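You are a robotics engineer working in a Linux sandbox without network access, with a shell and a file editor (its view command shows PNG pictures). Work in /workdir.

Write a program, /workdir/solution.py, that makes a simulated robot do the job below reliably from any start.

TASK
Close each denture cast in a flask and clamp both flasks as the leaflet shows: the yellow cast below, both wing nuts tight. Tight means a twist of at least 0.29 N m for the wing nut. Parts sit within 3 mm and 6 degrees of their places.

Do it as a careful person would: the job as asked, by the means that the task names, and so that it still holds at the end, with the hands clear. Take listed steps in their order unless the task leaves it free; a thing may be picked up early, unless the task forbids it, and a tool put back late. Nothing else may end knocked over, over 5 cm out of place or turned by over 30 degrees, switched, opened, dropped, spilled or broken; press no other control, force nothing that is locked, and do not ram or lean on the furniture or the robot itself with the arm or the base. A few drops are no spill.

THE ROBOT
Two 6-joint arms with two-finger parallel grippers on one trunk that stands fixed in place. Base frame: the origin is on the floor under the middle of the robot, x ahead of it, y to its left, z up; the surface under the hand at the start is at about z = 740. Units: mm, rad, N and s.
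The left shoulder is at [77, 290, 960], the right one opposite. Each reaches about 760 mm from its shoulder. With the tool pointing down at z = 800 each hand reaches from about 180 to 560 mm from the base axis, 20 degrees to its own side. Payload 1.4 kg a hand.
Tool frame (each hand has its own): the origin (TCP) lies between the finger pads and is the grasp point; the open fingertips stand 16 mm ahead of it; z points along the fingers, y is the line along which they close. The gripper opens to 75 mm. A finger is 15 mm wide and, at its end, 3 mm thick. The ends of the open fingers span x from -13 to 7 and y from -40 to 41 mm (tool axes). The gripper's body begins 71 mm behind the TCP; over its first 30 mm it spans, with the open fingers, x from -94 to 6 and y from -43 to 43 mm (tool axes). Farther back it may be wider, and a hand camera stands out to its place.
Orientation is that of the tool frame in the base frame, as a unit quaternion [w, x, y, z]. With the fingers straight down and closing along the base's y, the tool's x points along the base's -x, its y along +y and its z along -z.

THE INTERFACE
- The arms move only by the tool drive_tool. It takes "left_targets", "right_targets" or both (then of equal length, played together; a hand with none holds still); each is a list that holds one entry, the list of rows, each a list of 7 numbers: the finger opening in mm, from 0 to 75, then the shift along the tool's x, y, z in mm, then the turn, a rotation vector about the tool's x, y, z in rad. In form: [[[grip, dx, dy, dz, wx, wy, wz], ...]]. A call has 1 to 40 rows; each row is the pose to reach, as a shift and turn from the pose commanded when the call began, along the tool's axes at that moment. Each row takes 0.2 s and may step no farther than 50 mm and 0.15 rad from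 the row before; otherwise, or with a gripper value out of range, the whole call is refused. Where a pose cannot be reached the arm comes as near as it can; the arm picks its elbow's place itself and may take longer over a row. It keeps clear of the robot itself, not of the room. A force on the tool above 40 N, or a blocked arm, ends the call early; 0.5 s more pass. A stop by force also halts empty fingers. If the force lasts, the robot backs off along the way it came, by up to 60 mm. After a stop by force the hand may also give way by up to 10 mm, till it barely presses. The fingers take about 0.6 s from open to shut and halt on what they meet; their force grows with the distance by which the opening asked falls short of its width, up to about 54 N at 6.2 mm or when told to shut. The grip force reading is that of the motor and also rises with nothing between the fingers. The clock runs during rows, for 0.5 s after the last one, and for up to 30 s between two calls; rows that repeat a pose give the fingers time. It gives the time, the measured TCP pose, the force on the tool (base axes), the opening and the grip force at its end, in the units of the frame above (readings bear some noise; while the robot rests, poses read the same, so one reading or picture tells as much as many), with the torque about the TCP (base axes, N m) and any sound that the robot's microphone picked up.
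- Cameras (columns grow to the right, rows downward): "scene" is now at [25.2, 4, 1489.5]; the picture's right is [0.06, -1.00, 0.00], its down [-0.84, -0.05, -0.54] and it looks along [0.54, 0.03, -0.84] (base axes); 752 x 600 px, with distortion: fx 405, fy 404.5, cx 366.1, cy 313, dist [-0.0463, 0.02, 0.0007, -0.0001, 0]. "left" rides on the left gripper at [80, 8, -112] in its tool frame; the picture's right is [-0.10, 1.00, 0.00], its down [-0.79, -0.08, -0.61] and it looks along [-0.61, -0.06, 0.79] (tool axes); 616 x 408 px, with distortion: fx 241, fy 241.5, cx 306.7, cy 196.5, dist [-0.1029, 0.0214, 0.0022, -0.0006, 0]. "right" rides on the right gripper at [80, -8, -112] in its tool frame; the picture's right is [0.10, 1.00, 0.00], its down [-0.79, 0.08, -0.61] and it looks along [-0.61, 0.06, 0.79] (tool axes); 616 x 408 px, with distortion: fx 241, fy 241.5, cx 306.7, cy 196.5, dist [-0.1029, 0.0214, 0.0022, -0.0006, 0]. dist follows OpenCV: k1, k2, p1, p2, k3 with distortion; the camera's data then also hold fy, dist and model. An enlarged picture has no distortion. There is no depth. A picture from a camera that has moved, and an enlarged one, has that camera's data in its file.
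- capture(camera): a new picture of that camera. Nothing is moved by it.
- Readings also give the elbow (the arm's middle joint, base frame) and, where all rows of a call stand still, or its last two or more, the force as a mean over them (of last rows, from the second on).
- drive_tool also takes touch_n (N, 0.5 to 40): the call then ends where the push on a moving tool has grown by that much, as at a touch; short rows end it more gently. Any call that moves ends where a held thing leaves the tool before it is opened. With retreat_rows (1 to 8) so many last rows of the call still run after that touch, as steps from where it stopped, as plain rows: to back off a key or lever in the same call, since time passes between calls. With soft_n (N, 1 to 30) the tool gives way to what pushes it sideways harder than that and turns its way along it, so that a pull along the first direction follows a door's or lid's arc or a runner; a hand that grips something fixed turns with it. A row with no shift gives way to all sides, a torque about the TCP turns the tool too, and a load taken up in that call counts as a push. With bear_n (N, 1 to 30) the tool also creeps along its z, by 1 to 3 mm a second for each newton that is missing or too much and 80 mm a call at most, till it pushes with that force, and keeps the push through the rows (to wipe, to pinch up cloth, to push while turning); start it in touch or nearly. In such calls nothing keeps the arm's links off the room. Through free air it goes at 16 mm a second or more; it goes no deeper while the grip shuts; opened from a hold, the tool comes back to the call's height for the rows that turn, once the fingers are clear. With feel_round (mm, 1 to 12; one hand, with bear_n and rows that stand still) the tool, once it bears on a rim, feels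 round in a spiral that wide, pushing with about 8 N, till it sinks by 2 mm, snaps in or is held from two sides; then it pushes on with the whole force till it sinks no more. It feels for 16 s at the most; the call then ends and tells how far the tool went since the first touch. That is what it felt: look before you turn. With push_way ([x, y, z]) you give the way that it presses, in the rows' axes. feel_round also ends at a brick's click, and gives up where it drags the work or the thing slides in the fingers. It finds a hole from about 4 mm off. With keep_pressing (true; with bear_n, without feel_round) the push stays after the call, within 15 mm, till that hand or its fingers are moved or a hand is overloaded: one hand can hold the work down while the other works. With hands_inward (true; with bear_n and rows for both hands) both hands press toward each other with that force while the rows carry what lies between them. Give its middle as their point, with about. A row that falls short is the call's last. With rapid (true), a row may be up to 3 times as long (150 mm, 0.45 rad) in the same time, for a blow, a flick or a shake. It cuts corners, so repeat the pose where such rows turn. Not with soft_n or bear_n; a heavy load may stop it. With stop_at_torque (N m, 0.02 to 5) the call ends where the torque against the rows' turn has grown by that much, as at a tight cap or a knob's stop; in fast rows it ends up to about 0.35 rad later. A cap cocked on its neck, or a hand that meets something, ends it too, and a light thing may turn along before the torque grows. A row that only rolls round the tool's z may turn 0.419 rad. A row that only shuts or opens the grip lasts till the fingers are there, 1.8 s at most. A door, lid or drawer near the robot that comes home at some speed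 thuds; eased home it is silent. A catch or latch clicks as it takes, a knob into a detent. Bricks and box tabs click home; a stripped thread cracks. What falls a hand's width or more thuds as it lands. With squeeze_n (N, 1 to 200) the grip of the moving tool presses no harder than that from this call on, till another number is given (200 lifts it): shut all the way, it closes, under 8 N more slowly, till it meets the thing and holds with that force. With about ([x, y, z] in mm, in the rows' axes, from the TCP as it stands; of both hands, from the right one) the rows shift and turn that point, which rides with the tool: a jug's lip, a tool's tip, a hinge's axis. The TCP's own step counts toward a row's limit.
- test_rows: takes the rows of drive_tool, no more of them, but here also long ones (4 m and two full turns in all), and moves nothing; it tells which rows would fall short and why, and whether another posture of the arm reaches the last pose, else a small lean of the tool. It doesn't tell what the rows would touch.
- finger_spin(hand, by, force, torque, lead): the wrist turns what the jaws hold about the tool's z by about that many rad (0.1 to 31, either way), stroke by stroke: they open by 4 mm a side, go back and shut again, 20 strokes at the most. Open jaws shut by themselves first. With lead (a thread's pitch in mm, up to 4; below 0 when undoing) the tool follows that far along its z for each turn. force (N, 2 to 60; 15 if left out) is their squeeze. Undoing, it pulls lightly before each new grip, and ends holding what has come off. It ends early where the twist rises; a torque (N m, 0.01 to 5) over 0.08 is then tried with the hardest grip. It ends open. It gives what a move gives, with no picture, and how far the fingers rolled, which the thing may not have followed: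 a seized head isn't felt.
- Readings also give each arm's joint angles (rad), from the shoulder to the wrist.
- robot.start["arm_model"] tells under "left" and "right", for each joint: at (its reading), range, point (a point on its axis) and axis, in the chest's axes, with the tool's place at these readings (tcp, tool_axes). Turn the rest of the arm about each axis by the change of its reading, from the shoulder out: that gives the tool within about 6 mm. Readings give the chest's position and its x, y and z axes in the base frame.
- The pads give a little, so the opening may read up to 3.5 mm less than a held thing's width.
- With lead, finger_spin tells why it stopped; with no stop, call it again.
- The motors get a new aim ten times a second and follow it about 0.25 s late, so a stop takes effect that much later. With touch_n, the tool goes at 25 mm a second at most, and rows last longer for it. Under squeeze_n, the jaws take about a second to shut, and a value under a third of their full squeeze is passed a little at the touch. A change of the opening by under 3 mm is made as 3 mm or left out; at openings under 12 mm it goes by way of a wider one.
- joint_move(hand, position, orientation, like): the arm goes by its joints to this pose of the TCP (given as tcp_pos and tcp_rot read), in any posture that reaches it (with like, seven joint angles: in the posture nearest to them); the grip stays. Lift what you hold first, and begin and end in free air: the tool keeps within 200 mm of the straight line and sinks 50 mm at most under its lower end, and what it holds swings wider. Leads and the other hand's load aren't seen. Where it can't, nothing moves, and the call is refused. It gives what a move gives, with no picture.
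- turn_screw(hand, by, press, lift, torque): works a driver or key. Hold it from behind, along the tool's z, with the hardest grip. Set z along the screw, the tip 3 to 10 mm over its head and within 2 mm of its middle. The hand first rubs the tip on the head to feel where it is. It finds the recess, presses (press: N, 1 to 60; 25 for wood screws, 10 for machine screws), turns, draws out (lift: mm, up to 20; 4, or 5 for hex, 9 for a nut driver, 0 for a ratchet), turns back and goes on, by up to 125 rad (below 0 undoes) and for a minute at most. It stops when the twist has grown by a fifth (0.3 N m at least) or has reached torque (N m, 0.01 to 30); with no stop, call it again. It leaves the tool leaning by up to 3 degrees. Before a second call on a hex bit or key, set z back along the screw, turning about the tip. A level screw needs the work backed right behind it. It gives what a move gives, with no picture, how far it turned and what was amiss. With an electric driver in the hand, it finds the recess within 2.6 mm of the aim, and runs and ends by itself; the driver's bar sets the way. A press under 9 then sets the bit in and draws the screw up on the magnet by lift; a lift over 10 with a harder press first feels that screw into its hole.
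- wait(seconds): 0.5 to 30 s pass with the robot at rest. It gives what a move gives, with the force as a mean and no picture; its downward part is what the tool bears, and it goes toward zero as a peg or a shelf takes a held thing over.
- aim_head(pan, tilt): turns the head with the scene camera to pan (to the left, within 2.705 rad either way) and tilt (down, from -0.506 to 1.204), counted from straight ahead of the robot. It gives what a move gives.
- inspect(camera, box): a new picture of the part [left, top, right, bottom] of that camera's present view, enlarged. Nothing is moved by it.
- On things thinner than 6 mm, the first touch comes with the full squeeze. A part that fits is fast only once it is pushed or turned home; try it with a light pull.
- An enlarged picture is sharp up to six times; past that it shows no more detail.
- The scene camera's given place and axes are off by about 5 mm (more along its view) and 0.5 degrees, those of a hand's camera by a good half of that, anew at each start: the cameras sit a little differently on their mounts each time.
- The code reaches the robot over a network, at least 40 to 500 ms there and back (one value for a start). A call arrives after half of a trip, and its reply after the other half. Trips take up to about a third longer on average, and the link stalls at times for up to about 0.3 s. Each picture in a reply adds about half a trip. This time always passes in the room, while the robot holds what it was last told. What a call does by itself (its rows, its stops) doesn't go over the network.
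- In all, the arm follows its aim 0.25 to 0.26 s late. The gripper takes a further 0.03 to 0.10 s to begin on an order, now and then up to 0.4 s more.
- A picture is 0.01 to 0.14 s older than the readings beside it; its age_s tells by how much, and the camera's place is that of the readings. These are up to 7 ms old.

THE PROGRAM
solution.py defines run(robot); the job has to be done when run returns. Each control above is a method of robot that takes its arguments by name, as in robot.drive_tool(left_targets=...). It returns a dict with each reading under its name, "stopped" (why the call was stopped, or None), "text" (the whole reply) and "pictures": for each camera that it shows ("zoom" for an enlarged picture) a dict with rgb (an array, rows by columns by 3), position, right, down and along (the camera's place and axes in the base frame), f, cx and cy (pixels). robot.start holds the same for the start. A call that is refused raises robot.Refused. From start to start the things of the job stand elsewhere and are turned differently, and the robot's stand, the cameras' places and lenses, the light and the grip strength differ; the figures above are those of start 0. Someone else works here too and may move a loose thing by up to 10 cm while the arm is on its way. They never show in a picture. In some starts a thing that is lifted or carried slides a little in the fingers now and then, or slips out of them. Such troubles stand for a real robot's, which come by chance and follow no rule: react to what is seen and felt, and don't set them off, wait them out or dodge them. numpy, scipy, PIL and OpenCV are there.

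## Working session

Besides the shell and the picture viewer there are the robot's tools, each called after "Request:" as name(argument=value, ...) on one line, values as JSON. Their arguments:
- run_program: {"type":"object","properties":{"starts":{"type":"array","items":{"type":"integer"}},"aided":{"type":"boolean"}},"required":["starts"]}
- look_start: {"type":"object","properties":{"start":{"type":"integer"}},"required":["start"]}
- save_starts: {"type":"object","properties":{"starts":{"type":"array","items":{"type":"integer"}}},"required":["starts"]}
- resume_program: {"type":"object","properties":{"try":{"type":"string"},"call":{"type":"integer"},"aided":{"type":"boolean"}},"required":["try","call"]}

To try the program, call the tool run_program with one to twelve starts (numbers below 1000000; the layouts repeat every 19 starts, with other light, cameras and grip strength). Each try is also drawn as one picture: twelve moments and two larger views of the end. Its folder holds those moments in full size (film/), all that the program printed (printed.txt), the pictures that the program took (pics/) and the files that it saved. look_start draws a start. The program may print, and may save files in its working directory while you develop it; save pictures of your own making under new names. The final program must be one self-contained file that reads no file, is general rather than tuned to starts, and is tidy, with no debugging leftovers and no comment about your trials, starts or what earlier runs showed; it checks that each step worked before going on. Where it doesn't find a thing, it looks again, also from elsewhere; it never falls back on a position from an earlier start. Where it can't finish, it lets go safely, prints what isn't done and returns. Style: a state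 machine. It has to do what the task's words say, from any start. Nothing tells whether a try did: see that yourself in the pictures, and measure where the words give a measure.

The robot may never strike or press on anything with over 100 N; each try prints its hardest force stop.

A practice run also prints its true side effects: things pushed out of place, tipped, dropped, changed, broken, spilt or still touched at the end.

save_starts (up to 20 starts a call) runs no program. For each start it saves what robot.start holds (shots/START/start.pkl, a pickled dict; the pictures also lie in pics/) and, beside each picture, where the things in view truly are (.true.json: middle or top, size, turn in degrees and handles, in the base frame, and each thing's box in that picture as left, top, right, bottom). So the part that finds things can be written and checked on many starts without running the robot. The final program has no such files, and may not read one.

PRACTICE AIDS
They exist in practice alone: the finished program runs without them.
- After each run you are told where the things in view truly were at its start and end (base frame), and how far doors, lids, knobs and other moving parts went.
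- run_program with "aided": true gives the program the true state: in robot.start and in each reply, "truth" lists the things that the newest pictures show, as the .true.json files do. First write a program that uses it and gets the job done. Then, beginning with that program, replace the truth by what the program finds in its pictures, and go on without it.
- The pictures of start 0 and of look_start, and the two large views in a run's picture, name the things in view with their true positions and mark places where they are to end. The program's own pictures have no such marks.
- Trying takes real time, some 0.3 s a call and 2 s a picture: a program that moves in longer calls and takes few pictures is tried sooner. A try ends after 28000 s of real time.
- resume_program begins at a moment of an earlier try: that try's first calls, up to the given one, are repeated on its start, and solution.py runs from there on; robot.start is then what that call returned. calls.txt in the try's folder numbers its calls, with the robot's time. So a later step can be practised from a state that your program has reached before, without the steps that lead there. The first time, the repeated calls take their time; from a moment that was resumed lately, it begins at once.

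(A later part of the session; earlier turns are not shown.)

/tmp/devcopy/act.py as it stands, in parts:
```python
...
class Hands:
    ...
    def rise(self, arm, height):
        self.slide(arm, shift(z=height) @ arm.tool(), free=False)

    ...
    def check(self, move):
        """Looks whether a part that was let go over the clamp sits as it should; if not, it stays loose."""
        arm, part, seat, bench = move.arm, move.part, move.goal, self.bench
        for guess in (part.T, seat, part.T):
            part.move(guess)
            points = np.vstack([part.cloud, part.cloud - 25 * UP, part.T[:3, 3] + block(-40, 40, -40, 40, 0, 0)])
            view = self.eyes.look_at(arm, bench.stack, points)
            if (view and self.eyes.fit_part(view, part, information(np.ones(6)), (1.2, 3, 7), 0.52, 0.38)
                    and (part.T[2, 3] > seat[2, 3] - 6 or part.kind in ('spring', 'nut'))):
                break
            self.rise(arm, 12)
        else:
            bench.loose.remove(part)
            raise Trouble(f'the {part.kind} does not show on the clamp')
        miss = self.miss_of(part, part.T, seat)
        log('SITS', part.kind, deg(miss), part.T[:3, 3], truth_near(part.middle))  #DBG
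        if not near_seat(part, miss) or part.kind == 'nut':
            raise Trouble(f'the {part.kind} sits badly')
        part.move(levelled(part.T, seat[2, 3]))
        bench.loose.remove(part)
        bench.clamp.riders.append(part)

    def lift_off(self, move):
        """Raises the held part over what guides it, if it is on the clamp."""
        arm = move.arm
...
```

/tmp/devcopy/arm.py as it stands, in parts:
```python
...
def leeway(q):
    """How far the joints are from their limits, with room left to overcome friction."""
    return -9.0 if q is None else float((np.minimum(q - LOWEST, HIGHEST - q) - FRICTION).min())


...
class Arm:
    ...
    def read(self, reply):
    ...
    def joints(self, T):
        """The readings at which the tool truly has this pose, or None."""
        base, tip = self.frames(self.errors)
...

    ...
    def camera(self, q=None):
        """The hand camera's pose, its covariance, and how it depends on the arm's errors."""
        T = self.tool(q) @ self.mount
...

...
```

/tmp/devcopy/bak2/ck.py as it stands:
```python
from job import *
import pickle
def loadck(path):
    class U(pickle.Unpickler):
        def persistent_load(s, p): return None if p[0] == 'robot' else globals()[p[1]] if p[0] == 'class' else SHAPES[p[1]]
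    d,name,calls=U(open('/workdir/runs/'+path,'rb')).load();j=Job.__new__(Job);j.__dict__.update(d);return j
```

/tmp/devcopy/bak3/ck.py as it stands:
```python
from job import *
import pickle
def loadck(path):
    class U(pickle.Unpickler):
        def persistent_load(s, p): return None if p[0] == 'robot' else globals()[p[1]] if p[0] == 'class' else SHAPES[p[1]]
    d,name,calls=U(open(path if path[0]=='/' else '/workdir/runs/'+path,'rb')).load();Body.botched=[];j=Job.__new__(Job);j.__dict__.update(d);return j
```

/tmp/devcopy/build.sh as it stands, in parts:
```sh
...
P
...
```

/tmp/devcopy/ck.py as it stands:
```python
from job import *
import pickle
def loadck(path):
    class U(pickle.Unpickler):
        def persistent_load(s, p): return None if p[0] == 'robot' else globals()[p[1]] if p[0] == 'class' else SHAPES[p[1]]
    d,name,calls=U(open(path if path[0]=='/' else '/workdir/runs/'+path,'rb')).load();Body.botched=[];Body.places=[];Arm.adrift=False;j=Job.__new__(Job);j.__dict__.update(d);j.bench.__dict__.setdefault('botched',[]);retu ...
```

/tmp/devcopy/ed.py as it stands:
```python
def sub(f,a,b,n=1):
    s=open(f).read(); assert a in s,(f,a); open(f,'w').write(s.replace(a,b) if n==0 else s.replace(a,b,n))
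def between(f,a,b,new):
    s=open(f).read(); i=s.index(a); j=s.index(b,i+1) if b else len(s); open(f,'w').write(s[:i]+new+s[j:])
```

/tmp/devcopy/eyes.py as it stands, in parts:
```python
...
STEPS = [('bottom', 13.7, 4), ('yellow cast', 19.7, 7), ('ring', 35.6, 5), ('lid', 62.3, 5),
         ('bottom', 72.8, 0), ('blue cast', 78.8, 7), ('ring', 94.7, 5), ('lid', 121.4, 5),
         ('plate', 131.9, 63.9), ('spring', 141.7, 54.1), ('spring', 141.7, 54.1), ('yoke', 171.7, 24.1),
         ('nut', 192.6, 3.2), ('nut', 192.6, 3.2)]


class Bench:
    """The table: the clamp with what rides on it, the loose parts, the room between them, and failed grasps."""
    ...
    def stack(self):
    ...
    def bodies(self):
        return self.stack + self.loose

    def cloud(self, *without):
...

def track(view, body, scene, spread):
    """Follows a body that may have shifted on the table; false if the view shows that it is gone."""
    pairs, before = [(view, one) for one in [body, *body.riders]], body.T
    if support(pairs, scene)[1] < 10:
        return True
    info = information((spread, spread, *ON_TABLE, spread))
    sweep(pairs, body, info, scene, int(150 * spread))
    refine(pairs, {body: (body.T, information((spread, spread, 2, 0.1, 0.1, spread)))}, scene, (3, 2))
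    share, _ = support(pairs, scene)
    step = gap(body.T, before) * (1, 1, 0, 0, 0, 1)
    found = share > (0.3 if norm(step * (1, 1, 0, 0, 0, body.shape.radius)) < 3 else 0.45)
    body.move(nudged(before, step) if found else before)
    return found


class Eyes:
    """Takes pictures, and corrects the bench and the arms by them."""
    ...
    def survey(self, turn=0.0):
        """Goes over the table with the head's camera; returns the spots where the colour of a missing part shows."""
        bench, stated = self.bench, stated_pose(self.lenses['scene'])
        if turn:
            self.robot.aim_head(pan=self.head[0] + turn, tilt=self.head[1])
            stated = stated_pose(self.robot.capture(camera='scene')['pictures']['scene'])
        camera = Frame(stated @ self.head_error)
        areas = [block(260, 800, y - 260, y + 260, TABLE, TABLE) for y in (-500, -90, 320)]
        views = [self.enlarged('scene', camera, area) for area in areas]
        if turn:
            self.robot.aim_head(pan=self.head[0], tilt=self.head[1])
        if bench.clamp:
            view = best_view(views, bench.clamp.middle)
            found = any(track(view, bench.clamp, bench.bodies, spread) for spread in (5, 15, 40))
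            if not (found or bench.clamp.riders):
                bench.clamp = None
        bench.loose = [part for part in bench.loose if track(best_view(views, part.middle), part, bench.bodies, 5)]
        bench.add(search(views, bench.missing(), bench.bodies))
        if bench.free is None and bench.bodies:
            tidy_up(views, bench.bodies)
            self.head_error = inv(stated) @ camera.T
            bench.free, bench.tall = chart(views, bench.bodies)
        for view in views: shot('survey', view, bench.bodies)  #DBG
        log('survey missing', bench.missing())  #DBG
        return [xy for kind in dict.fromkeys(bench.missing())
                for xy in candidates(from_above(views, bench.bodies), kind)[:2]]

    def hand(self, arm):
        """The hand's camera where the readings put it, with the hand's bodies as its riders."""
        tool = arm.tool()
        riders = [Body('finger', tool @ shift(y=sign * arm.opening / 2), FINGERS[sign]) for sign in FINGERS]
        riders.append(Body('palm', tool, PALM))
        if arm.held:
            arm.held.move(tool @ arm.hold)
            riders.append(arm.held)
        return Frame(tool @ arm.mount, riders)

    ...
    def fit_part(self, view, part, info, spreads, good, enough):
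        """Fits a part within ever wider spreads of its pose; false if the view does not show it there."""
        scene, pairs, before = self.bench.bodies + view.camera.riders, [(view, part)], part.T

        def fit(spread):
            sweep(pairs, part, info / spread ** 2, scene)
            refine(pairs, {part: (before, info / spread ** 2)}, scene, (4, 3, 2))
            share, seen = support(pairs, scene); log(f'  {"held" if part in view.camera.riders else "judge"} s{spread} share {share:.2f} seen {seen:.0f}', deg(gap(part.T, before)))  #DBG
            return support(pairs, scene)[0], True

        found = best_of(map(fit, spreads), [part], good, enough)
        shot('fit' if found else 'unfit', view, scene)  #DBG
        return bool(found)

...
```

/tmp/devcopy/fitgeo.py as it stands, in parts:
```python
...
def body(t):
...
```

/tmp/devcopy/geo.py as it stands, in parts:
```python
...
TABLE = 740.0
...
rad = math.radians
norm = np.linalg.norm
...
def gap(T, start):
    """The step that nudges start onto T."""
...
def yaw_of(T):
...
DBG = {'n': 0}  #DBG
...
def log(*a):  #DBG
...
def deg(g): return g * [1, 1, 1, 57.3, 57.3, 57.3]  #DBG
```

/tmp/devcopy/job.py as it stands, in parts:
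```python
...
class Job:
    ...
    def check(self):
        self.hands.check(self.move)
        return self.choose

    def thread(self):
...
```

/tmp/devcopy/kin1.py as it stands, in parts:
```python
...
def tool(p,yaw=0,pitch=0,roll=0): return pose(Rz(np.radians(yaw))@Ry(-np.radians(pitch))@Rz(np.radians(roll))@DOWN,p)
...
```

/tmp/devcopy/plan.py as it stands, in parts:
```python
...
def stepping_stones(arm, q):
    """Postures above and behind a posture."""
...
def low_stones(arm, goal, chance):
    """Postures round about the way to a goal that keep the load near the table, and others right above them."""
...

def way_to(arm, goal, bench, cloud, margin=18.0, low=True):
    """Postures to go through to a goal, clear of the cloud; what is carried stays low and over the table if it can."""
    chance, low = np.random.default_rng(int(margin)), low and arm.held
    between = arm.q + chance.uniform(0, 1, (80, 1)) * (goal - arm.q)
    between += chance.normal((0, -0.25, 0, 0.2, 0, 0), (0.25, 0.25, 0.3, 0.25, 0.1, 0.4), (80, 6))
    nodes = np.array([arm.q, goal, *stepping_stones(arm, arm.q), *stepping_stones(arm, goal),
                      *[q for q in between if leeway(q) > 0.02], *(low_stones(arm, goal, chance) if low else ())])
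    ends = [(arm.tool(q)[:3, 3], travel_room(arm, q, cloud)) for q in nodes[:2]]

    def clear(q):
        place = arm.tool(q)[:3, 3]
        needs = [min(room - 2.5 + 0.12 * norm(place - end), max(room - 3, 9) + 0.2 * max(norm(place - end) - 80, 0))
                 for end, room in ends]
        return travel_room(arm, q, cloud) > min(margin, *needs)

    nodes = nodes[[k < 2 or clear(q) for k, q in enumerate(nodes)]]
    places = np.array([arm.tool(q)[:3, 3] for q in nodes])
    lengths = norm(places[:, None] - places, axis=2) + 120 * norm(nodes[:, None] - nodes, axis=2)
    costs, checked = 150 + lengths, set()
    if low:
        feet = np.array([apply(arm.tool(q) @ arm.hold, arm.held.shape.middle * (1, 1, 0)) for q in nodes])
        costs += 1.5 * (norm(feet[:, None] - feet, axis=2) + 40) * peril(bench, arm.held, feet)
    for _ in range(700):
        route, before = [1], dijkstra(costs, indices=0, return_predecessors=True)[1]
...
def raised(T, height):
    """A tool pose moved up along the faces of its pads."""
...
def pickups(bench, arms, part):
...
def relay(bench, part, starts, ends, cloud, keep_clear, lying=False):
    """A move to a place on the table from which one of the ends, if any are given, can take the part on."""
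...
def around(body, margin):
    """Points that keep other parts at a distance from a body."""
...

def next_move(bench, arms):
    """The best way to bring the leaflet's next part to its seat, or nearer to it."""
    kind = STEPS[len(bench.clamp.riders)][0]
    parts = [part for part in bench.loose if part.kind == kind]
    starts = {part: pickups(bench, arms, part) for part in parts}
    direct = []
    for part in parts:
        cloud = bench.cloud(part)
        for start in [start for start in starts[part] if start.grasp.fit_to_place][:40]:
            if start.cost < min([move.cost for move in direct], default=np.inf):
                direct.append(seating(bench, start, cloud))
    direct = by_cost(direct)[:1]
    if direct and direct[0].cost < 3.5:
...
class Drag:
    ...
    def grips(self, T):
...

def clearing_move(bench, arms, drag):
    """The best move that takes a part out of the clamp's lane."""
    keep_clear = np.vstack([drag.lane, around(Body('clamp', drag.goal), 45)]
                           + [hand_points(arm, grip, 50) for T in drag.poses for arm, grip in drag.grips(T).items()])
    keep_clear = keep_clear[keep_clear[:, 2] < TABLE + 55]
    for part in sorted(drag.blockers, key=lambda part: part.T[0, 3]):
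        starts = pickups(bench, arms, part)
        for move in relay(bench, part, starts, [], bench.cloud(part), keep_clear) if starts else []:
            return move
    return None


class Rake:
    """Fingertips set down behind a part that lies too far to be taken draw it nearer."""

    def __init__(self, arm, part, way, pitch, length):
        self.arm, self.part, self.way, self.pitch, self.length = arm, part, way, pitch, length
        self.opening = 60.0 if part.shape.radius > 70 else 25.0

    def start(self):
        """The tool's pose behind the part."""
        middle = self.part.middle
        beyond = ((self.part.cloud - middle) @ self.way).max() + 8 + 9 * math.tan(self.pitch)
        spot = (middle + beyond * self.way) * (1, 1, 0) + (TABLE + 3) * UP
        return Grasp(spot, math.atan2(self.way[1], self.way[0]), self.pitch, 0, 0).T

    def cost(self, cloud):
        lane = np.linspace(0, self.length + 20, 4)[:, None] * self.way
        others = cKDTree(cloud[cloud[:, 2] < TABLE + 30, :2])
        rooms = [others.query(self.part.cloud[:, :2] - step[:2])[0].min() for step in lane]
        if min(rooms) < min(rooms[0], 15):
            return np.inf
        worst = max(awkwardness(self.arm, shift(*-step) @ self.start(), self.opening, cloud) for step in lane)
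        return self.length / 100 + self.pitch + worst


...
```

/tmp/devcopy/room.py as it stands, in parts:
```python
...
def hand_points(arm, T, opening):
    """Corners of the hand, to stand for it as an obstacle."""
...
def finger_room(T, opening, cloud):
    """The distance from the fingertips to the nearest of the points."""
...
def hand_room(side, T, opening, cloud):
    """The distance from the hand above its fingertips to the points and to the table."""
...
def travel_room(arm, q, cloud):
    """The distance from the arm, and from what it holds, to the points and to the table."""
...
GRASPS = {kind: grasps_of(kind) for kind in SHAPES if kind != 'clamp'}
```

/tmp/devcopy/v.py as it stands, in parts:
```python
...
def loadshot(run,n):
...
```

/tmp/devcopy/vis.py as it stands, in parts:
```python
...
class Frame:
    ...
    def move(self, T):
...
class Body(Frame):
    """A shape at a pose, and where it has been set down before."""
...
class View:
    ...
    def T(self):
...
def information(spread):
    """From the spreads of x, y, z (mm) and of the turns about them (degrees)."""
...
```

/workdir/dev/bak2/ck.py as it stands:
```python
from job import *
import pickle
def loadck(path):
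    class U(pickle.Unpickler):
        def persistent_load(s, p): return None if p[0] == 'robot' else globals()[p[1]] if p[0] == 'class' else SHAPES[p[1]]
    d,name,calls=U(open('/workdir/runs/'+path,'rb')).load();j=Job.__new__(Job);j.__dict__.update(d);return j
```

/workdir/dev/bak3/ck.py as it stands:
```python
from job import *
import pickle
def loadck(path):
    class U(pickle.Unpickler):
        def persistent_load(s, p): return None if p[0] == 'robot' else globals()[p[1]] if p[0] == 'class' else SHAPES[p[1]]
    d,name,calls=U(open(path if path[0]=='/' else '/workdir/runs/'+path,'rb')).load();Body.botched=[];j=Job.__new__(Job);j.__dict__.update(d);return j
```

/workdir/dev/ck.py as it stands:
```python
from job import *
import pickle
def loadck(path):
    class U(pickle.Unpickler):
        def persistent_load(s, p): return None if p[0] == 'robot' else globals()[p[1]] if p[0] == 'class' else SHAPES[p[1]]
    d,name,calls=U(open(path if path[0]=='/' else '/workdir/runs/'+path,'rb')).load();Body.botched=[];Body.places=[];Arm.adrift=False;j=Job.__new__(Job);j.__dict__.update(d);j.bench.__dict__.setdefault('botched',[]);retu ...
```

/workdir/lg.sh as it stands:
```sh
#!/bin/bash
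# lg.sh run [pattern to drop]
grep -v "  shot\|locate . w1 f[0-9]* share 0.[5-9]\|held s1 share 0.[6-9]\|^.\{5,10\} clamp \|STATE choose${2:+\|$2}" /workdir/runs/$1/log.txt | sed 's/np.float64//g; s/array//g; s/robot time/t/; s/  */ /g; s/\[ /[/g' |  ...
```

```bash
cd /workdir/dev; python - <<'E'
from ed import *
# separate clearance for the top of the stack
between('plan.py','def way_to(','    nodes = nodes[[k < 2','''def clearance_test(arm, ends, cloud, margin):
    """A test whether a posture is clear of a cloud: by the margin, or near the ends about as well as those are."""
    rooms = [(arm.tool(q)[:3, 3], travel_room(arm, q, cloud)) for q in ends]

    def test(q):
        place = arm.tool(q)[:3, 3]
        needs = [min(room - 2.5 + 0.12 * norm(place - end), max(room - 3, 9) + 0.2 * max(norm(place - end) - 80, 0))
                 for end, room in rooms]
        return travel_room(arm, q, cloud) > min(margin, *needs)

    return test


def way_to(arm, goal, bench, cloud, margin=18.0, low=True):
    """Postures to go through to a goal, clear of the cloud; what is carried stays low and over the table if it can."""
    chance, low = np.random.default_rng(int(margin)), low and arm.held
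    between = arm.q + chance.uniform(0, 1, (80, 1)) * (goal - arm.q)
    between += chance.normal((0, -0.25, 0, 0.2, 0, 0), (0.25, 0.25, 0.3, 0.25, 0.1, 0.4), (80, 6))
    nodes = np.array([arm.q, goal, *stepping_stones(arm, arm.q), *stepping_stones(arm, goal),
                      *[q for q in between if leeway(q) > 0.02], *(low_stones(arm, goal, chance) if low else ())])
    uppermost = [np.vstack([part.cloud for part in bench.stack[1:][-2:]])] if bench.stack[1:] else []
    tests = [clearance_test(arm, nodes[:2], points, margin) for points in [cloud, *uppermost]]

    def clear(q):
        return all(test(q) for test in tests)

''')
between('plan.py','def clearing_move(','class Rake','''def removal(bench, arms, part, keep_clear):
    """The best move that takes a part to a free place on the table, or None."""
    starts = pickups(bench, arms, part)
    return next(iter(relay(bench, part, starts, [], bench.cloud(part), keep_clear) if starts else []), None)


def clearing_move(bench, arms, drag):
    """The best move that takes a part out of the clamp's lane."""
    keep_clear = np.vstack([drag.lane, around(Body('clamp', drag.goal), 45)]
                           + [hand_points(arm, grip, 50) for T in drag.poses for arm, grip in drag.grips(T).items()])
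    keep_clear = keep_clear[keep_clear[:, 2] < TABLE + 55]
    blockers = sorted(drag.blockers, key=lambda part: part.T[0, 3])
    return next(filter(None, (removal(bench, arms, part, keep_clear) for part in blockers)), None)


''')
# move removal before next_move
s=open('plan.py').read()
i=s.index('def removal('); j=s.index('def clearing_move(')
rem=s[i:j]; s=s[:i]+s[j:]
k=s.index('def next_move(')
s=s[:k]+rem+s[k:]
s=s.replace('''    kind = STEPS[len(bench.clamp.riders)][0]
    parts = [part for part in bench.loose if part.kind == kind]
''','''    pile = [part for part in bench.loose if part.T[2, 3] > TABLE + 60]
    if len(pile) > 1:
        return removal(bench, arms, max(pile, key=lambda part: part.T[2, 3]), around(bench.clamp, 45))
    kind = STEPS[len(bench.clamp.riders)][0]
    parts = [part for part in bench.loose if part.kind == kind]
''')
open('plan.py','w').write(s)
sub('act.py','''        bench.clamp.riders.append(part)

    def lift_off''','''        bench.clamp.riders.append(part)
        self.rise(arm, 16)

    def lift_off''')
sub('eyes.py','''         ('nut', 192.6, 3.2), ('nut', 192.6, 3.2)]
''','''         ('nut', 192.6, 3.2), ('nut', 192.6, 3.2)]
FLASK_STEPS = 4
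''')
sub('eyes.py','''                bench.clamp = None
''','''                bench.clamp = None
            elif FLASK_STEPS < len(bench.clamp.riders) <= 2 * FLASK_STEPS:
                self.review_upper_flask(view)
''')
sub('eyes.py','''    def hand(self, arm):
''','''    def review_upper_flask(self, view):
        """Nothing guides the upper flask: if it has been pushed off its place, its parts count as loose again."""
        clamp = self.bench.clamp
        flask = clamp.riders[FLASK_STEPS:]
        bottom, before = flask[0], flask[0].T
        bottom.riders = flask[1:]
        self.fit_part(view, bottom, information((1, 1, 0.01, 0.005, 0.005, 1)), (2, 7, 18), 0.55, 0.4)
        miss = gap(bottom.T, clamp.T)
        log('upper flask', deg(miss), deg(gap(bottom.T, before)))  #DBG
        if norm(miss[:2]) > 3.2 and norm(gap(bottom.T, before)[:2]) > 1.5 or abs(miss[5]) > rad(5.5):
            print('the upper flask has been pushed aside')
            del clamp.riders[FLASK_STEPS:]
            self.bench.loose += flask
        else:
            bottom.move(before)
        bottom.riders = []

    def hand(self, arm):
''')
sub('eyes.py','''self.bench.bodies + view.camera.riders, [(view, part)], part.T
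''','''self.bench.bodies + view.camera.riders, pairs_of(view, part), part.T
''')
sub('eyes.py','''def track(view, body, scene, spread):''','''def pairs_of(view, body):
    return [(view, one) for one in [body, *body.riders]]


def track(view, body, scene, spread):''')
sub('eyes.py','''    pairs, before = [(view, one) for one in [body, *body.riders]], body.T''','''    pairs, before = pairs_of(view, body), body.T''')
E
cat > t42.py <<'E'
from job import *
from v import loadshot
import glob,re,sys,time
import eyes as E
out=[]
E.log=lambda *a: out.append(a)
E.shot=lambda *a: None
for run in sorted(glob.glob('/workdir/runs/03[89]_*')+glob.glob('/workdir/runs/04[01]_*')):
    name=run.split('/')[-1]
    try: L=open(run+'/log.txt').read()
    except: continue
    ns=[int(n) for n in re.findall(r'shot (\d+) survey',L)][1::3]
    done=0
    for n in ns:
        v,B,_=loadshot(name,n)
        c=[b for b in B if b.kind=='clamp']
        if not c: continue
        c=c[0]; on=[b for b in B if b is not c and norm(b.T[:2,3]-c.T[:2,3])<8 and b.T[2,3]>TABLE+10]
        if not 4<len(on)<=8: continue
        e=Eyes.__new__(Eyes); e.bench=Bench(); e.bench.clamp=c; c.riders=on; e.bench.loose=[b for b in B if b is not c and b not in on]
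        out.clear(); t=time.time(); e.review_upper_flask(v)
        print(name,n,len(on),[o[0].split('share')[1] for o in out[:-1]],out[-1][1:], round(time.time()-t,1))
        done+=1
        if done>2: break
E
python t42.py
```

```text
039_start54 153 5 [' 0.90 seen 352'] (array([ 0.8, -0.2, 72.8,  0.0,  0.0, -0.2]), array([ 0.1,  0.1, -0.0,  0.0,  0.0,  0.1])) 0.1
040_start79 106 5 [' 0.89 seen 358'] (array([ 4.1,  1.7, 72.4,  0.1,  0.2, -0.4]), array([ 0.1, -0.0,  0.0, -0.0,  0.0,  0.0])) 0.1
040_start81 163 7 [' 0.75 seen 530'] (array([-0.5,  0.5, 72.8, -0.0,  0.0,  0.5]), array([-0.2,  0.2, -0.0, -0.0,  0.0,  0.0])) 0.2
040_start81 184 8 [' 0.67 seen 288'] (array([-0.1,  0.3, 72.8,  0.0, -0.0,  0.5]), array([ 0.2, -0.0,  0.0,  0.0, -0.0,  0.0])) 0.2
040_start81 187 8 [' 0.67 seen 293'] (array([-0.2,  0.4, 72.8,  0.0, -0.0,  0.5]), array([ 0.0,  0.1,  0.0,  0.0, -0.0,  0.0])) 0.2
040_start88 180 8 [' 0.70 seen 281'] (array([ 0.5,  0.4, 72.8,  0.0, -0.0,  0.3]), array([ 0.1,  0.0,  0.0,  0.0, -0.0, -0.0])) 0.2
040_start88 184 8 [' 0.70 seen 281'] (array([ 0.5,  0.4, 72.8,  0.0, -0.0,  0.4]), array([ 0.1, -0.0,  0.0,  0.0, -0.0,  0.0])) 0.2
040_start88 188 8 [' 0.70 seen 279'] (array([ 0.5,  0.4, 72.8,  0.0, -0.0,  0.3]), array([ 0.1,  0.0,  0.0,  0.0, -0.0, -0.0])) 0.2
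041_start89 174 8 [' 0.69 seen 281'] (array([-0.3,  0.6, 72.8,  0.0, -0.0, -0.2]), array([ 0.1, -0.1, -0.0,  0.0, -0.0, -0.0])) 0.2
041_start93 183 7 [' 0.76 seen 535'] (array([ 1.0,  0.1, 72.8,  0.0,  0.0, -0.3]), array([ 0.0, -0.1, -0.0,  0.0,  0.0,  0.1])) 0.2
the upper flask has been pushed aside
041_start94 232 4 [' 0.17 seen 499', ' 0.24 seen 519', ' 0.72 seen 496'] (array([23.3, 18.9, 72.8, -0.0,  0.0, 14.8]), array([24.8, 17.8, -0.0, -0.0,  0.0, 14.7])) 0.5
the upper flask has been pushed aside
041_start94 307 4 [' 0.16 seen 502', ' 0.23 seen 520', ' 0.71 seen 496'] (array([23.3, 18.9, 72.8, -0.0,  0.0, 14.8]), array([24.7, 17.8, -0.0, -0.0,  0.0, 14.7])) 0.5
the upper flask has been pushed aside
041_start94 430 4 [' 0.17 seen 502', ' 0.23 seen 518', ' 0.71 seen 496'] (array([23.2, 18.9, 72.8, -0.0,  0.0, 14.8]), array([24.7, 17.8, -0.0, -0.0,  0.0, 14.7])) 0.5
041_start95 163 8 [' 0.70 seen 291'] (array([ 1.0, -0.8, 72.8, -0.0, -0.0,  0.1]), array([ 0.6,  0.0,  0.0, -0.0, -0.0,  0.1])) 0.2
041_start95 171 8 [' 0.70 seen 291'] (array([ 1.0, -0.9, 72.8, -0.0, -0.0,  0.1]), array([ 0.6, -0.0,  0.0, -0.0, -0.0,  0.1])) 0.2
041_start96 159 7 [' 0.80 seen 524'] (array([ 0.3, -1.1, 72.8,  0.0,  0.0,  0.2]), array([-0.5, -0.2, -0.0,  0.0,  0.0, -0.0])) 0.2
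041_start99 105 5 [' 0.92 seen 349'] (array([ 0.1,  0.8, 72.8,  0.0,  0.0,  0.3]), array([-0.2,  0.0, -0.0,  0.0,  0.0, -0.0])) 0.1
```

```bash
cd /workdir/dev; python - <<'E'
from ed import *
sub('eyes.py',"if norm(miss[:2]) > 3.2 and norm(gap(bottom.T, before)[:2]) > 1.5 or abs(miss[5]) > rad(5.5):","if norm(miss[:2]) > 2.8 or abs(miss[5]) > rad(5):")
sub('job.py','''        self.hands.check(self.move)
        return self.choose
''','''        self.hands.check(self.move)
        return self.survey if len(self.bench.clamp.riders) == 2 * FLASK_STEPS else self.choose
''')
E
ls ../runs/041_start94/ck43*; ./build.sh "cap=1500, resume='/workdir/runs/041_start94/ck435_survey.pkl', until=lambda j,s: len(j.bench.clamp.riders)==9"
```

```text
../runs/041_start94/ck435_survey.pkl
../runs/041_start94/ck439_choose.pkl
../runs/041_start94/ck439_take.pkl
```

Request:
resume_program(try="041_start94", call=435)

```text
start 94: the program ran to its end; ended at 1483 s after 147 calls; force stops 0; side effects: none; picture: runs/042_start94/film.png
truly, at the start (base frame, mm): flask clamp middle [486.0, -213.0, 838.0], turned 6.0 degrees; flask bottom middle [280.0, -4.0, 753.0], turned -90.0 degrees; yellow denture cast middle [283.0, -646.0, 753.0], turned 76.0 degrees; flask ring middle [278.0, 147.0, 756.0], turned -130.0 degrees; flask lid middle [263.0, -488.0, 745.0], turned -70.0 degrees; flask bottom middle [461.0, -20.0, 753.0], turned -56.0 degrees; blue denture cast middle [278.0, -355.0, 753.0], turned 5.0 degrees; flask ring middle [430.0, 156.0, 756.0], turned -88.0 degrees; flask lid middle [444.0, -442.0, 745.0], turned 115.0 degrees; pressure plate middle [327.0, -205.0, 745.0], turned -90.0 degrees; red yoke middle [568.0, -431.0, 746.0], turned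 76.0 degrees; green spring middle [479.0, -315.0, 755.0], turned 0.0 degrees; green spring middle [435.0, -351.0, 755.0], turned 80.0 degrees; wing nut middle [561.0, 214.0, 751.0], turned 61.0 degrees; wing nut middle [580.0, 83.0, 751.0], turned -118.0 degrees
truly, at the end (base frame, mm): flask clamp middle [347.0, -19.0, 838.0], turned 89.0 degrees; flask bottom middle [349.0, -19.0, 767.0], turned 89.0 degrees; yellow denture cast middle [348.0, -19.0, 773.0], turned 90.0 degrees; flask ring middle [392.0, 195.0, 756.0], turned 103.0 degrees; flask lid middle [453.0, -196.0, 745.0], turned 119.0 degrees; flask bottom middle [373.0, -1.0, 826.0], turned 109.0 degrees; blue denture cast middle [373.0, -1.0, 832.0], turned 110.0 degrees; flask ring middle [349.0, -19.0, 792.0], turned 90.0 degrees; flask lid middle [348.0, -19.0, 807.0], turned 90.0 degrees; pressure plate middle [423.0, -558.0, 745.0], turned 151.0 degrees; red yoke middle [568.0, -431.0, 746.0], turned 76.0 degrees; green spring middle [479.0, -315.0, 755.0], turned 0.0 degrees; green spring middle [435.0, -349.0, 755.0], turned 81.0 degrees; wing nut middle [561.0, 214.0, 751.0], turned 61.0 degrees; wing nut middle [580.0, 83.0, 751.0], turned -118.0 degrees
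the upper flask has been pushed aside
no bottom is within reach
no bottom is within reach
no bottom is within reach
take: the bottom has been moved
take: the bottom has been moved
no bottom is within reach
no bottom is within reach
Not done: the bottom is not on; the blue cast is not on; the ring is not on; the lid is not on; the plate is not on; the spring is not on; the spring is not on; the yoke is not on; the nut is not on; the nut is not on
```

```bash
cd /workdir; ./lg.sh 042_start94 '  f [lr]' | cut -c1-220 | head -90
```

```text
 0 c435 STATE survey t None
 8 c439 judge s2 share 0.15 seen 503 [-1.0 1.5 -0.0 -0.0 0.0 -0.5]
 8 c439 judge s7 share 0.25 seen 511 [10.1 10.6 0.0 -0.0 -0.0 -4.1]
 8 c439 judge s18 share 0.73 seen 495 [24.7 17.9 -0.0 -0.0 0.0 14.8]
 8 c439 upper flask [23.3 19.0 72.8 -0.0 0.0 14.9] [24.7 17.9 -0.0 -0.0 0.0 14.8]
 10 c439 survey missing []
 11 c439 MOVE ('ring', 'left', (2.2), 'p', 0, ([369.0, -4.0]), ([389.0, 190.0]))
 11 c439 STATE take t 981.0
 19 c441 judge s2 share 0.87 seen 167 [0.1 -0.3 -0.5 -0.2 0.2 0.0]
 27 c448 at grasp [0.6 -0.6 0.2 -0.1 -0.1 -0.1]
 30 c449 gripped ring 5.1 of 3.9 force 57.1
 36 c451 STATE set_down t 1005.8
 55 c458 MOVE None
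 55 c458 RAKE None
 59 c459 STATE scout t 1027.0
 59 c459 SCOUT [370.5 -4.6] ('right', ([343.8, -30.0, 928.8]))
 78 c462 sought [((0.02), 'bottom', ([815.3, 391.2, 753.4]), 0), ((0.06), 'bottom', ([783.3, 356.7, 773.7]), 29), ((0.39), 'bottom', ([432.9, 39.7, 753.4]), 0), ((0.41), 'bottom', ([413.9, 1
 78 c462 STATE scout t 1033.8
 78 c462 MOVE None
 78 c462 RAKE None
 90 c464 STATE survey t 1054.2
 95 c467 survey missing ['bottom']
 105 c473 survey missing ['bottom']
 116 c479 survey missing ['bottom']
 117 c479 STATE scout t 1068.7
 117 c479 SCOUT [812.5 -412.5] None
 117 c479 STATE scout t 1068.7
 117 c479 SCOUT [792.5 -122.5] None
 117 c479 STATE scout t 1068.7
 117 c479 SCOUT [455.2 26.5] ('left', ([441.9, 35.8, 872.4]))
 150 c482 sought [((0.08), 'bottom', ([431.3, -69.5, 753.4]), 0), ((0.33), 'bottom', ([397.4, -44.4, 790.7]), 27), ((0.1), 'bottom', ([674.7, -89.3, 753.4]), 0), ((0.17), 'bottom', ([636.2, 
 150 c482 STATE scout t 1078.5
 151 c482 SCOUT [455.2 -73.5] ('right', ([441.1, -81.6, 872.4]))
 190 c485 sought [((0.05), 'bottom', ([437.7, 56.6, 753.4]), 0), ((0.4), 'bottom', ([408.7, 53.4, 784.9]), 35), ((0.07), 'bottom', ([647.6, -6.0, 753.4]), 0), ((0.09), 'bottom', ([665.2, -34
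 190 c485 STATE scout t 1109.8
 190 c485 MOVE None
 190 c485 RAKE None
 204 c486 STATE survey t 1132.0
 209 c489 survey missing ['bottom']
 219 c495 survey missing ['bottom']
 229 c501 survey missing ['bottom']
 229 c501 STATE scout t 1146.4
 229 c501 SCOUT [815.0 -412.5] None
 229 c501 STATE scout t 1146.4
 229 c501 SCOUT [792.5 -120.0] None
 229 c501 STATE scout t 1146.4
 230 c501 SCOUT [455.3 26.5] ('left', ([441.9, 35.8, 872.4]))
 256 c504 sought [((0.08), 'bottom', ([433.5, -72.6, 753.4]), 0), ((0.32), 'bottom', ([404.4, -53.3, 783.6]), 32), ((0.09), 'bottom', ([675.8, -93.6, 753.4]), 0), ((0.15), 'bottom', ([640.3,
 256 c504 STATE scout t 1155.7
 256 c504 SCOUT [455.3 -73.5] ('right', ([441.1, -81.6, 872.4]))
 297 c507 sought [((0.33), 'bottom', ([411.5, 71.8, 753.4]), 0), ((0.43), 'bottom', ([402.3, 62.0, 779.1]), 28), ((0.07), 'bottom', ([666.5, -13.8, 753.4]), 0), ((0.12), 'bottom', ([625.4, -
 297 c507 STATE scout t 1185.5
 299 c507 MOVE ('bottom', 'left', (4.8), 'p', 20, ([397.0, 63.0]), ([480.0, 281.0]))
 299 c507 STATE take t 1185.5
 321 c510 judge s2 share 0.03 seen 233 [-0.9 -0.5 0.3 0.1 -0.4 -0.2]
 321 c510 judge s5 share 0.06 seen 220 [2.4 -8.2 5.7 -0.9 0.9 1.6]
 321 c510 judge s8 share 0.05 seen 193 [1.5 -17.0 10.0 1.8 0.9 -4.1]
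 334 c510 sought [((0.1), 'bottom', ([417.0, -106.4, 753.4]), 0), ((0.5), 'bottom', ([383.2, -78.8, 782.1]), 55), ((0.0), 'bottom', ([696.5, -442.0, 753.4]), 0)] missing ['bottom']
 334 c510 TROUBLE Trouble('the bottom has been moved')
 334 c510 STATE recover t 1213.9
 334 c510 STATE survey t 1213.9
 351 c514 survey missing ['bottom']
 361 c520 survey missing ['bottom']
 371 c526 survey missing ['bottom']
 372 c526 STATE scout t 1245.6
 372 c526 SCOUT [812.5 -412.5] None
 372 c526 STATE scout t 1245.6
 372 c526 SCOUT [792.5 -120.0] None
 372 c526 STATE scout t 1245.6
 372 c526 SCOUT [455.3 26.5] ('left', ([441.9, 35.8, 872.4]))
 397 c529 sought [((0.09), 'bottom', ([432.6, -74.7, 753.4]), 0), ((0.32), 'bottom', ([404.1, -51.8, 784.3]), 32), ((0.1), 'bottom', ([677.1, -167.5, 753.4]), 0), ((0.12), 'bottom', ([651.4,
 397 c529 STATE scout t 1255.1
 397 c529 SCOUT [455.3 -73.5] ('right', ([441.2, -81.6, 872.4]))
 434 c532 sought [((0.08), 'bottom', ([435.4, 77.4, 753.4]), 0), ((0.42), 'bottom', ([404.0, 57.9, 784.3]), 22), ((0.12), 'bottom', ([731.7, -310.7, 753.4]), 0), ((0.12), 'bottom', ([748.2, 
 434 c532 STATE scout t 1284.2
 435 c532 MOVE ('bottom', 'left', (4.7), 'p', 20, ([398.0, 56.0]), ([480.0, 279.0]))
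 435 c532 STATE take t 1284.2
 459 c536 judge s2 share 0.08 seen 314 [-0.6 2.2 -1.8 -0.9 -0.9 -0.2]
 459 c536 judge s5 share 0.09 seen 291 [-0.3 4.5 -4.2 3.2 -2.4 -0.3]
 459 c536 judge s8 share 0.10 seen 269 [-12.4 -8.2 15.8 0.6 2.1 6.2]
 478 c536 sought [((0.3), 'bottom', ([376.2, -123.2, 753.4]), 0), ((0.41), 'bottom', ([373.7, -113.2, 773.4]), 19), ((0.01), 'bottom', ([182.1, -81.0, 753.4]), 0), ((-0.05), 'bottom', ([223.
 478 c536 TROUBLE Trouble('the bottom has been moved')
 478 c536 STATE recover t 1314.0
 478 c536 STATE survey t 1314.0
 497 c541 survey missing ['bottom']
 507 c547 survey missing ['bottom']
 517 c553 survey missing ['bottom']
 517 c553 STATE scout t 1351.9
 517 c553 SCOUT [812.5 -412.5] None
 517 c553 STATE scout t 1351.9
```

```bash
cd /workdir/dev; ls ../runs/042_start94/ck45*; cat > t43.py <<'E'
from ck import *
j=loadck('042_start94/ck458_choose.pkl');b=j.bench
for p in b.loose: print(p.kind,p.T[:3,3],round(math.degrees(yaw_of(p.T))))
for kind in ('blue cast','bottom'):
    part=[p for p in b.loose if p.kind==kind][0]
    st=pickups(b,j.arms,part); print(kind,len(st),[(m.arm.name,round(m.cost,1),round(math.degrees(m.grasp.pitch))) for m in st[:6]])
part=[p for p in b.loose if p.kind=='blue cast'][0]
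cloud=b.cloud(part)
for arm in j.arms:
  for g in GRASPS['blue cast'][:14]:
    T=part.T@g.T
    qs=[arm.joints(T),arm.joints(raised(T,45))]
    print(arm.name,round(math.degrees(g.pitch)),g.width,[round(leeway(q),2) for q in qs],[ (round(finger_room(t,g.opening,cloud),1),round(hand_room(arm.side,t,g.opening,cloud),1)) for t in (T,raised(T,45))])
E
python t43.py
```

```text
../runs/042_start94/ck451_set_down.pkl
../runs/042_start94/ck458_choose.pkl
../runs/042_start94/ck459_scout.pkl
yoke [ 564.3 -436.4  740.0] 75
spring [ 430.7 -353.7  740.0] 5
spring [ 474.9 -319.4  740.0] 0
nut [578.3  78.0 740.0] 60
nut [561.4 209.3 740.0] 60
plate [ 417.5 -561.6  740.0] -30
lid [ 448.4 -200.9  740.0] 119
bottom [369.1  -5.0 812.8] 103
blue cast [367.4  -3.7 818.8] 103
ring [390.7 191.1 740.0] 103
blue cast 0 []
bottom 9 [('right', np.float64(1.8), 0), ('left', np.float64(2.0), 0), ('right', np.float64(2.2), 10), ('left', np.float64(2.5), 10), ('right', np.float64(2.7), 20), ('left', np.float64(2.9), 20)]
left 0 61 [0.44, 0.28] [(0.4, -8.8), (4.0, -4.2)]
left 0 61 [0.02, 0.02] [(0.1, -4.8), (4.0, -3.2)]
left -10 61 [0.27, 0.11] [(0.3, -3.0), (4.0, -2.7)]
left 10 61 [0.58, 0.43] [(0.8, -8.8), (4.2, -2.9)]
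left -10 61 [0.08, 0.08] [(-0.1, 2.6), (4.0, 2.7)]
left 10 61 [-0.06, -0.06] [(0.8, -8.4), (4.0, -3.9)]
left -20 61 [0.07, -0.1] [(0.2, 2.0), (4.0, 2.2)]
left 20 61 [0.72, 0.56] [(0.8, -8.6), (4.3, -1.1)]
left -20 61 [0.14, 0.14] [(-0.3, 7.0), (5.0, 7.0)]
left 20 61 [-0.15, -0.15] [(0.9, -8.8), (4.0, -2.7)]
left -30 61 [-0.22, -9.0] [(-0.8, 5.9), (4.0, 6.0)]
left 30 61 [0.84, 0.68] [(0.8, -8.8), (4.8, 1.1)]
left -30 61 [0.19, 0.18] [(-0.5, 10.0), (6.4, 10.1)]
left 30 61 [-0.25, -0.25] [(0.8, -8.8), (4.4, -1.1)]
right 0 61 [0.37, 0.21] [(0.4, -8.8), (4.0, -4.2)]
right 0 61 [-0.52, -0.52] [(0.1, -4.8), (4.0, -3.2)]
right -10 61 [0.07, -0.12] [(0.3, -3.0), (4.0, -2.7)]
right 10 61 [0.62, 0.46] [(0.8, -8.8), (4.2, -2.9)]
right -10 61 [-0.47, -0.48] [(-0.1, 2.6), (4.0, 2.7)]
right 10 61 [-0.57, -0.57] [(0.8, -8.4), (4.0, -3.9)]
right -20 61 [-9.0, -9.0] [(0.2, 2.0), (4.0, 2.2)]
right 20 61 [0.86, 0.7] [(0.8, -8.6), (4.3, -1.1)]
right -20 61 [-0.45, -0.45] [(-0.3, 7.0), (5.0, 7.0)]
right 20 61 [-0.63, -0.63] [(0.9, -8.8), (4.0, -2.7)]
right -30 61 [-9.0, -9.0] [(-0.8, 5.9), (4.0, 6.0)]
right 30 61 [1.1, 0.93] [(0.8, -8.8), (4.8, 1.1)]
right -30 61 [-0.43, -0.44] [(-0.5, 10.0), (6.4, 10.1)]
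right 30 61 [-0.69, -0.69] [(0.8, -8.8), (4.4, -1.1)]
```

```bash
cd /workdir/dev; python - <<'E'
from ed import *
sub('eyes.py','''        return self.stack + self.loose
''','''        return self.stack + [one for part in self.loose for one in (part, *part.riders)]
''')
between('eyes.py','    def review_upper_flask','    def hand(self','''    def review_upper_flask(self, view):
        """Nothing guides the upper flask.  If it is off its place, its parts are loose again, the cast in its bottom."""
        clamp = self.bench.clamp
        bottom, *above = clamp.riders[FLASK_STEPS:]
        bottom.riders, before = above, bottom.T
        self.fit_part(view, bottom, information((1, 1, 0.01, 0.005, 0.005, 1)), (2, 7, 18), 0.55, 0.4)
        miss = gap(bottom.T, clamp.T)
        log('upper flask', deg(miss), deg(gap(bottom.T, before)))  #DBG
        if norm(miss[:2]) < 2.8 and abs(miss[5]) < rad(5):
            bottom.move(before)
            bottom.riders = []
        else:
            print('the upper flask has been pushed aside')
            del clamp.riders[FLASK_STEPS:]
            bottom.riders = above[:1]
            self.bench.loose += [bottom, *above[1:]]

''')
sub('act.py','''        bench.clamp.riders.append(part)
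        self.rise(arm, 16)''','''        bench.clamp.riders += [part, *part.riders]
        part.riders = []
        self.rise(arm, 16)''')
E
./build.sh "cap=1500, resume='/workdir/runs/041_start94/ck435_survey.pkl', until=lambda j,s: len(j.bench.clamp.riders)==9 or j.troubles>4"
```

```text
(no output)
```

Request:
resume_program(try="041_start94", call=435)

```text
start 94: the program ran to its end; ended at 1561 s after 119 calls; force stops 0; side effects: none; picture: runs/043_start94/film.png
truly, at the start (base frame, mm): flask clamp middle [486.0, -213.0, 838.0], turned 6.0 degrees; flask bottom middle [280.0, -4.0, 753.0], turned -90.0 degrees; yellow denture cast middle [283.0, -646.0, 753.0], turned 76.0 degrees; flask ring middle [278.0, 147.0, 756.0], turned -130.0 degrees; flask lid middle [263.0, -488.0, 745.0], turned -70.0 degrees; flask bottom middle [461.0, -20.0, 753.0], turned -56.0 degrees; blue denture cast middle [278.0, -355.0, 753.0], turned 5.0 degrees; flask ring middle [430.0, 156.0, 756.0], turned -88.0 degrees; flask lid middle [444.0, -442.0, 745.0], turned 115.0 degrees; pressure plate middle [327.0, -205.0, 745.0], turned -90.0 degrees; red yoke middle [568.0, -431.0, 746.0], turned 76.0 degrees; green spring middle [479.0, -315.0, 755.0], turned 0.0 degrees; green spring middle [435.0, -351.0, 755.0], turned 80.0 degrees; wing nut middle [561.0, 214.0, 751.0], turned 61.0 degrees; wing nut middle [580.0, 83.0, 751.0], turned -118.0 degrees
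truly, at the end (base frame, mm): flask clamp middle [347.0, -19.0, 838.0], turned 89.0 degrees; flask bottom middle [349.0, -19.0, 767.0], turned 89.0 degrees; yellow denture cast middle [348.0, -19.0, 773.0], turned 90.0 degrees; flask ring middle [391.0, 194.0, 756.0], turned 103.0 degrees; flask lid middle [453.0, -196.0, 745.0], turned 119.0 degrees; flask bottom middle [374.0, -1.0, 826.0], turned 109.0 degrees; blue denture cast middle [375.0, -1.0, 832.0], turned 110.0 degrees; flask ring middle [349.0, -19.0, 792.0], turned 90.0 degrees; flask lid middle [348.0, -19.0, 807.0], turned 90.0 degrees; pressure plate middle [423.0, -558.0, 745.0], turned 151.0 degrees; red yoke middle [568.0, -431.0, 746.0], turned 76.0 degrees; green spring middle [479.0, -315.0, 755.0], turned 0.0 degrees; green spring middle [435.0, -349.0, 755.0], turned 81.0 degrees; wing nut middle [561.0, 214.0, 751.0], turned 61.0 degrees; wing nut middle [580.0, 83.0, 751.0], turned -118.0 degrees
the upper flask has been pushed aside
take: the fingers did not get round the bottom
no bottom is within reach
no bottom is within reach
no bottom is within reach
no bottom is within reach
no bottom is within reach
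Not done: the bottom is not on; the blue cast is not on; the ring is not on; the lid is not on; the plate is not on; the spring is not on; the spring is not on; the yoke is not on; the nut is not on; the nut is not on
```

```bash
cd /workdir; grep -v "sought" runs/043_start94/log.txt | sed 's/np.float64//g; s/array//g; s/  */ /g' | cut -c1-200 | sed -n '28,85p'
```

```text
 25 c448 f l n1 [-0.9 1.0 -0.2 -0.6 0.5 6.4] mm [-0.1 -0.6 -0.4] None [ 0.4 1.3 -1.0]
 25 c448 at grasp [-0.0 -0.4 0.6 -0.2 -0.0 -0.6]
 28 c449 gripped ring 5.3 of 3.9 force 56.6
 33 c450 f l n6 [-4.2 3.8 7.0 -3.9 10.3 1.0] mm [-1.0 0.8 -3.4] ring [ 0.4 -0.5 -3.3]
 34 c451 held s1 share 0.79 seen 180 [ 3.5 -0.5 -0.4 0.4 0.7 4.5]
 34 c451 shot 8 fit
 34 c451 STATE set_down robot time 1005.2
 48 c452 f l n29 [-1.1 4.2 -8.6 2.6 5.1 1.7] mm [2.0 0.0 0.2] ring [ 1.6 -0.7 -2.8]
 49 c453 locate l w1 f241 share 0.82 seen 199 [-0.6 -0.2 -0.5 0.1 0.0 -0.0]
 49 c453 shot 9 around
 53 c454 f l n8 [ -1.1 -11.1 -0.9 6.9 5.1 -7.5] mm [0.9 0.6 3.9] ring [ 0.4 0.5 -2.8]
 58 c457 f l n7 [ 1.8 -7.7 -5.8 -1.8 -0.2 -8.2] mm [3.7 0.2 3.4] None [ 1.6 -0.4 -0.4]
 59 c458 locate l w1 f241 share 0.85 seen 534 [-0.5 -0.3 0.8 0.0 -0.0 -0.0]
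 59 c458 shot 10 around
 59 c458 STATE choose robot time 1022.6
 59 c458 clamp [345.0 -22.5] 88.94 reach 383.09
 61 c458 MOVE ('bottom', 'left', (6.5), 'p', 20, ([369.0, -4.0]), ([480.0, 279.0]))
 61 c458 STATE take robot time 1022.6
 68 c459 f l n20 [-6.4 3.8 -6.4 4.9 10.5 5.4] mm [-0.6 -1.0 0.0] None [-0.3 -0.4 -1.2]
 70 c460 locate l w1 f241 share 0.79 seen 855 [-0.2 1.1 -0.2 -0.0 -0.0 0.0]
 70 c460 judge s2 share 0.80 seen 392 [-0.1 -0.1 0.0 -0.3 0.7 1.9]
 70 c460 shot 11 fit
 70 c460 shot 12 around
 72 c461 f l n10 [ -1.1 2.3 12.4 -11.4 -0.5 -5.5] mm [-1.2 0.9 -3.9] None [ 0.9 0.3 -0.2]
 73 c462 locate l w1 f560 share 0.64 seen 195 [-0.6 -0.4 -0.2 -0.0 0.1 0.0]
 73 c462 shot 13 at
 75 c463 f l n1 [-0.3 -6.3 -0.4 0.2 0.2 2.5] mm [ 0.2 -0.6 2.6] None [-1.8 2.4 -1.0]
 79 c464 f l n7 [ 1.1 -17.4 -7.2 12.7 -10.8 -0.2] mm [-0.2 -2.0 8.4] None [-1.7 2.3 4.5]
 83 c465 f l n1 [ -0.2 -7.4 -15.9 14.3 -9.8 0.1] mm [ 0.5 -3.4 6.7] None [-3.1 2.8 6.7]
 87 c466 f l n1 [ 0.3 -16.8 -0.1 -2.8 -9.8 -0.0] mm [ 0.5 -3.0 6.9] None [-3.4 3.8 3.9]
 90 c467 f l n1 [ 1.1 -16.9 0.1 -0.2 -12.2 -7.1] mm [ 0.3 -2.4 6.8] None [-3.7 3.2 4.7]
 90 c467 at grasp [-5.0 -0.3 -5.3 0.1 -1.8 0.2]
 93 c468 f l n7 [ -1.7 7.4 8.8 -16.0 -1.9 -4.8] mm [-0.0 -1.0 -4.8] None [-1.9 2.1 -1.0]
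 93 c468 TROUBLE Trouble('the fingers did not get round the bottom')
 93 c468 STATE recover robot time 1046.3
 93 c468 STATE survey robot time 1046.3
 101 c470 f l n33 [ -0.1 -15.2 -6.8 -8.6 5.1 0.0] mm [0.2 2.7 5.8] None [ 0.0 -1.1 0.2]
 104 c473 shot 14 survey
 104 c473 shot 15 survey
 104 c473 shot 16 survey
 104 c473 survey missing []
 104 c473 STATE choose robot time 1055.8
 104 c473 clamp [344.9 -22.5] 88.97 reach 382.95
 106 c473 MOVE None
 106 c473 RAKE None
 106 c473 STATE scout robot time 1055.8
 106 c473 SCOUT [372.0 -5.0] ('right', ([345.2, -30.3, 928.8]))
 112 c475 f r n21 [ 1.6 11.5 -1.1 -1.0 -2.0 10.4] mm [ 0.3 -0.0 -4.0] None [ 1.2 0.5 -0.3]
 113 c476 locate r w1 f241 share 0.61 seen 684 [-1.9 -0.6 0.5 -0.1 0.1 0.0]
 143 c476 shot 17 around
 143 c476 STATE scout robot time 1065.9
 143 c476 STATE choose robot time 1065.9
 143 c476 clamp [344.9 -22.5] 88.97 reach 382.95
 144 c476 MOVE None
 144 c476 RAKE None
 168 c478 f r n26 [ 2.5 -19.8 12.7 -4.4 1.5 -13.9] mm [0.3 3.1 1.6] None [-1.1 1.2 0.0]
 168 c478 STATE survey robot time 1103.1
 174 c481 shot 18 survey
```

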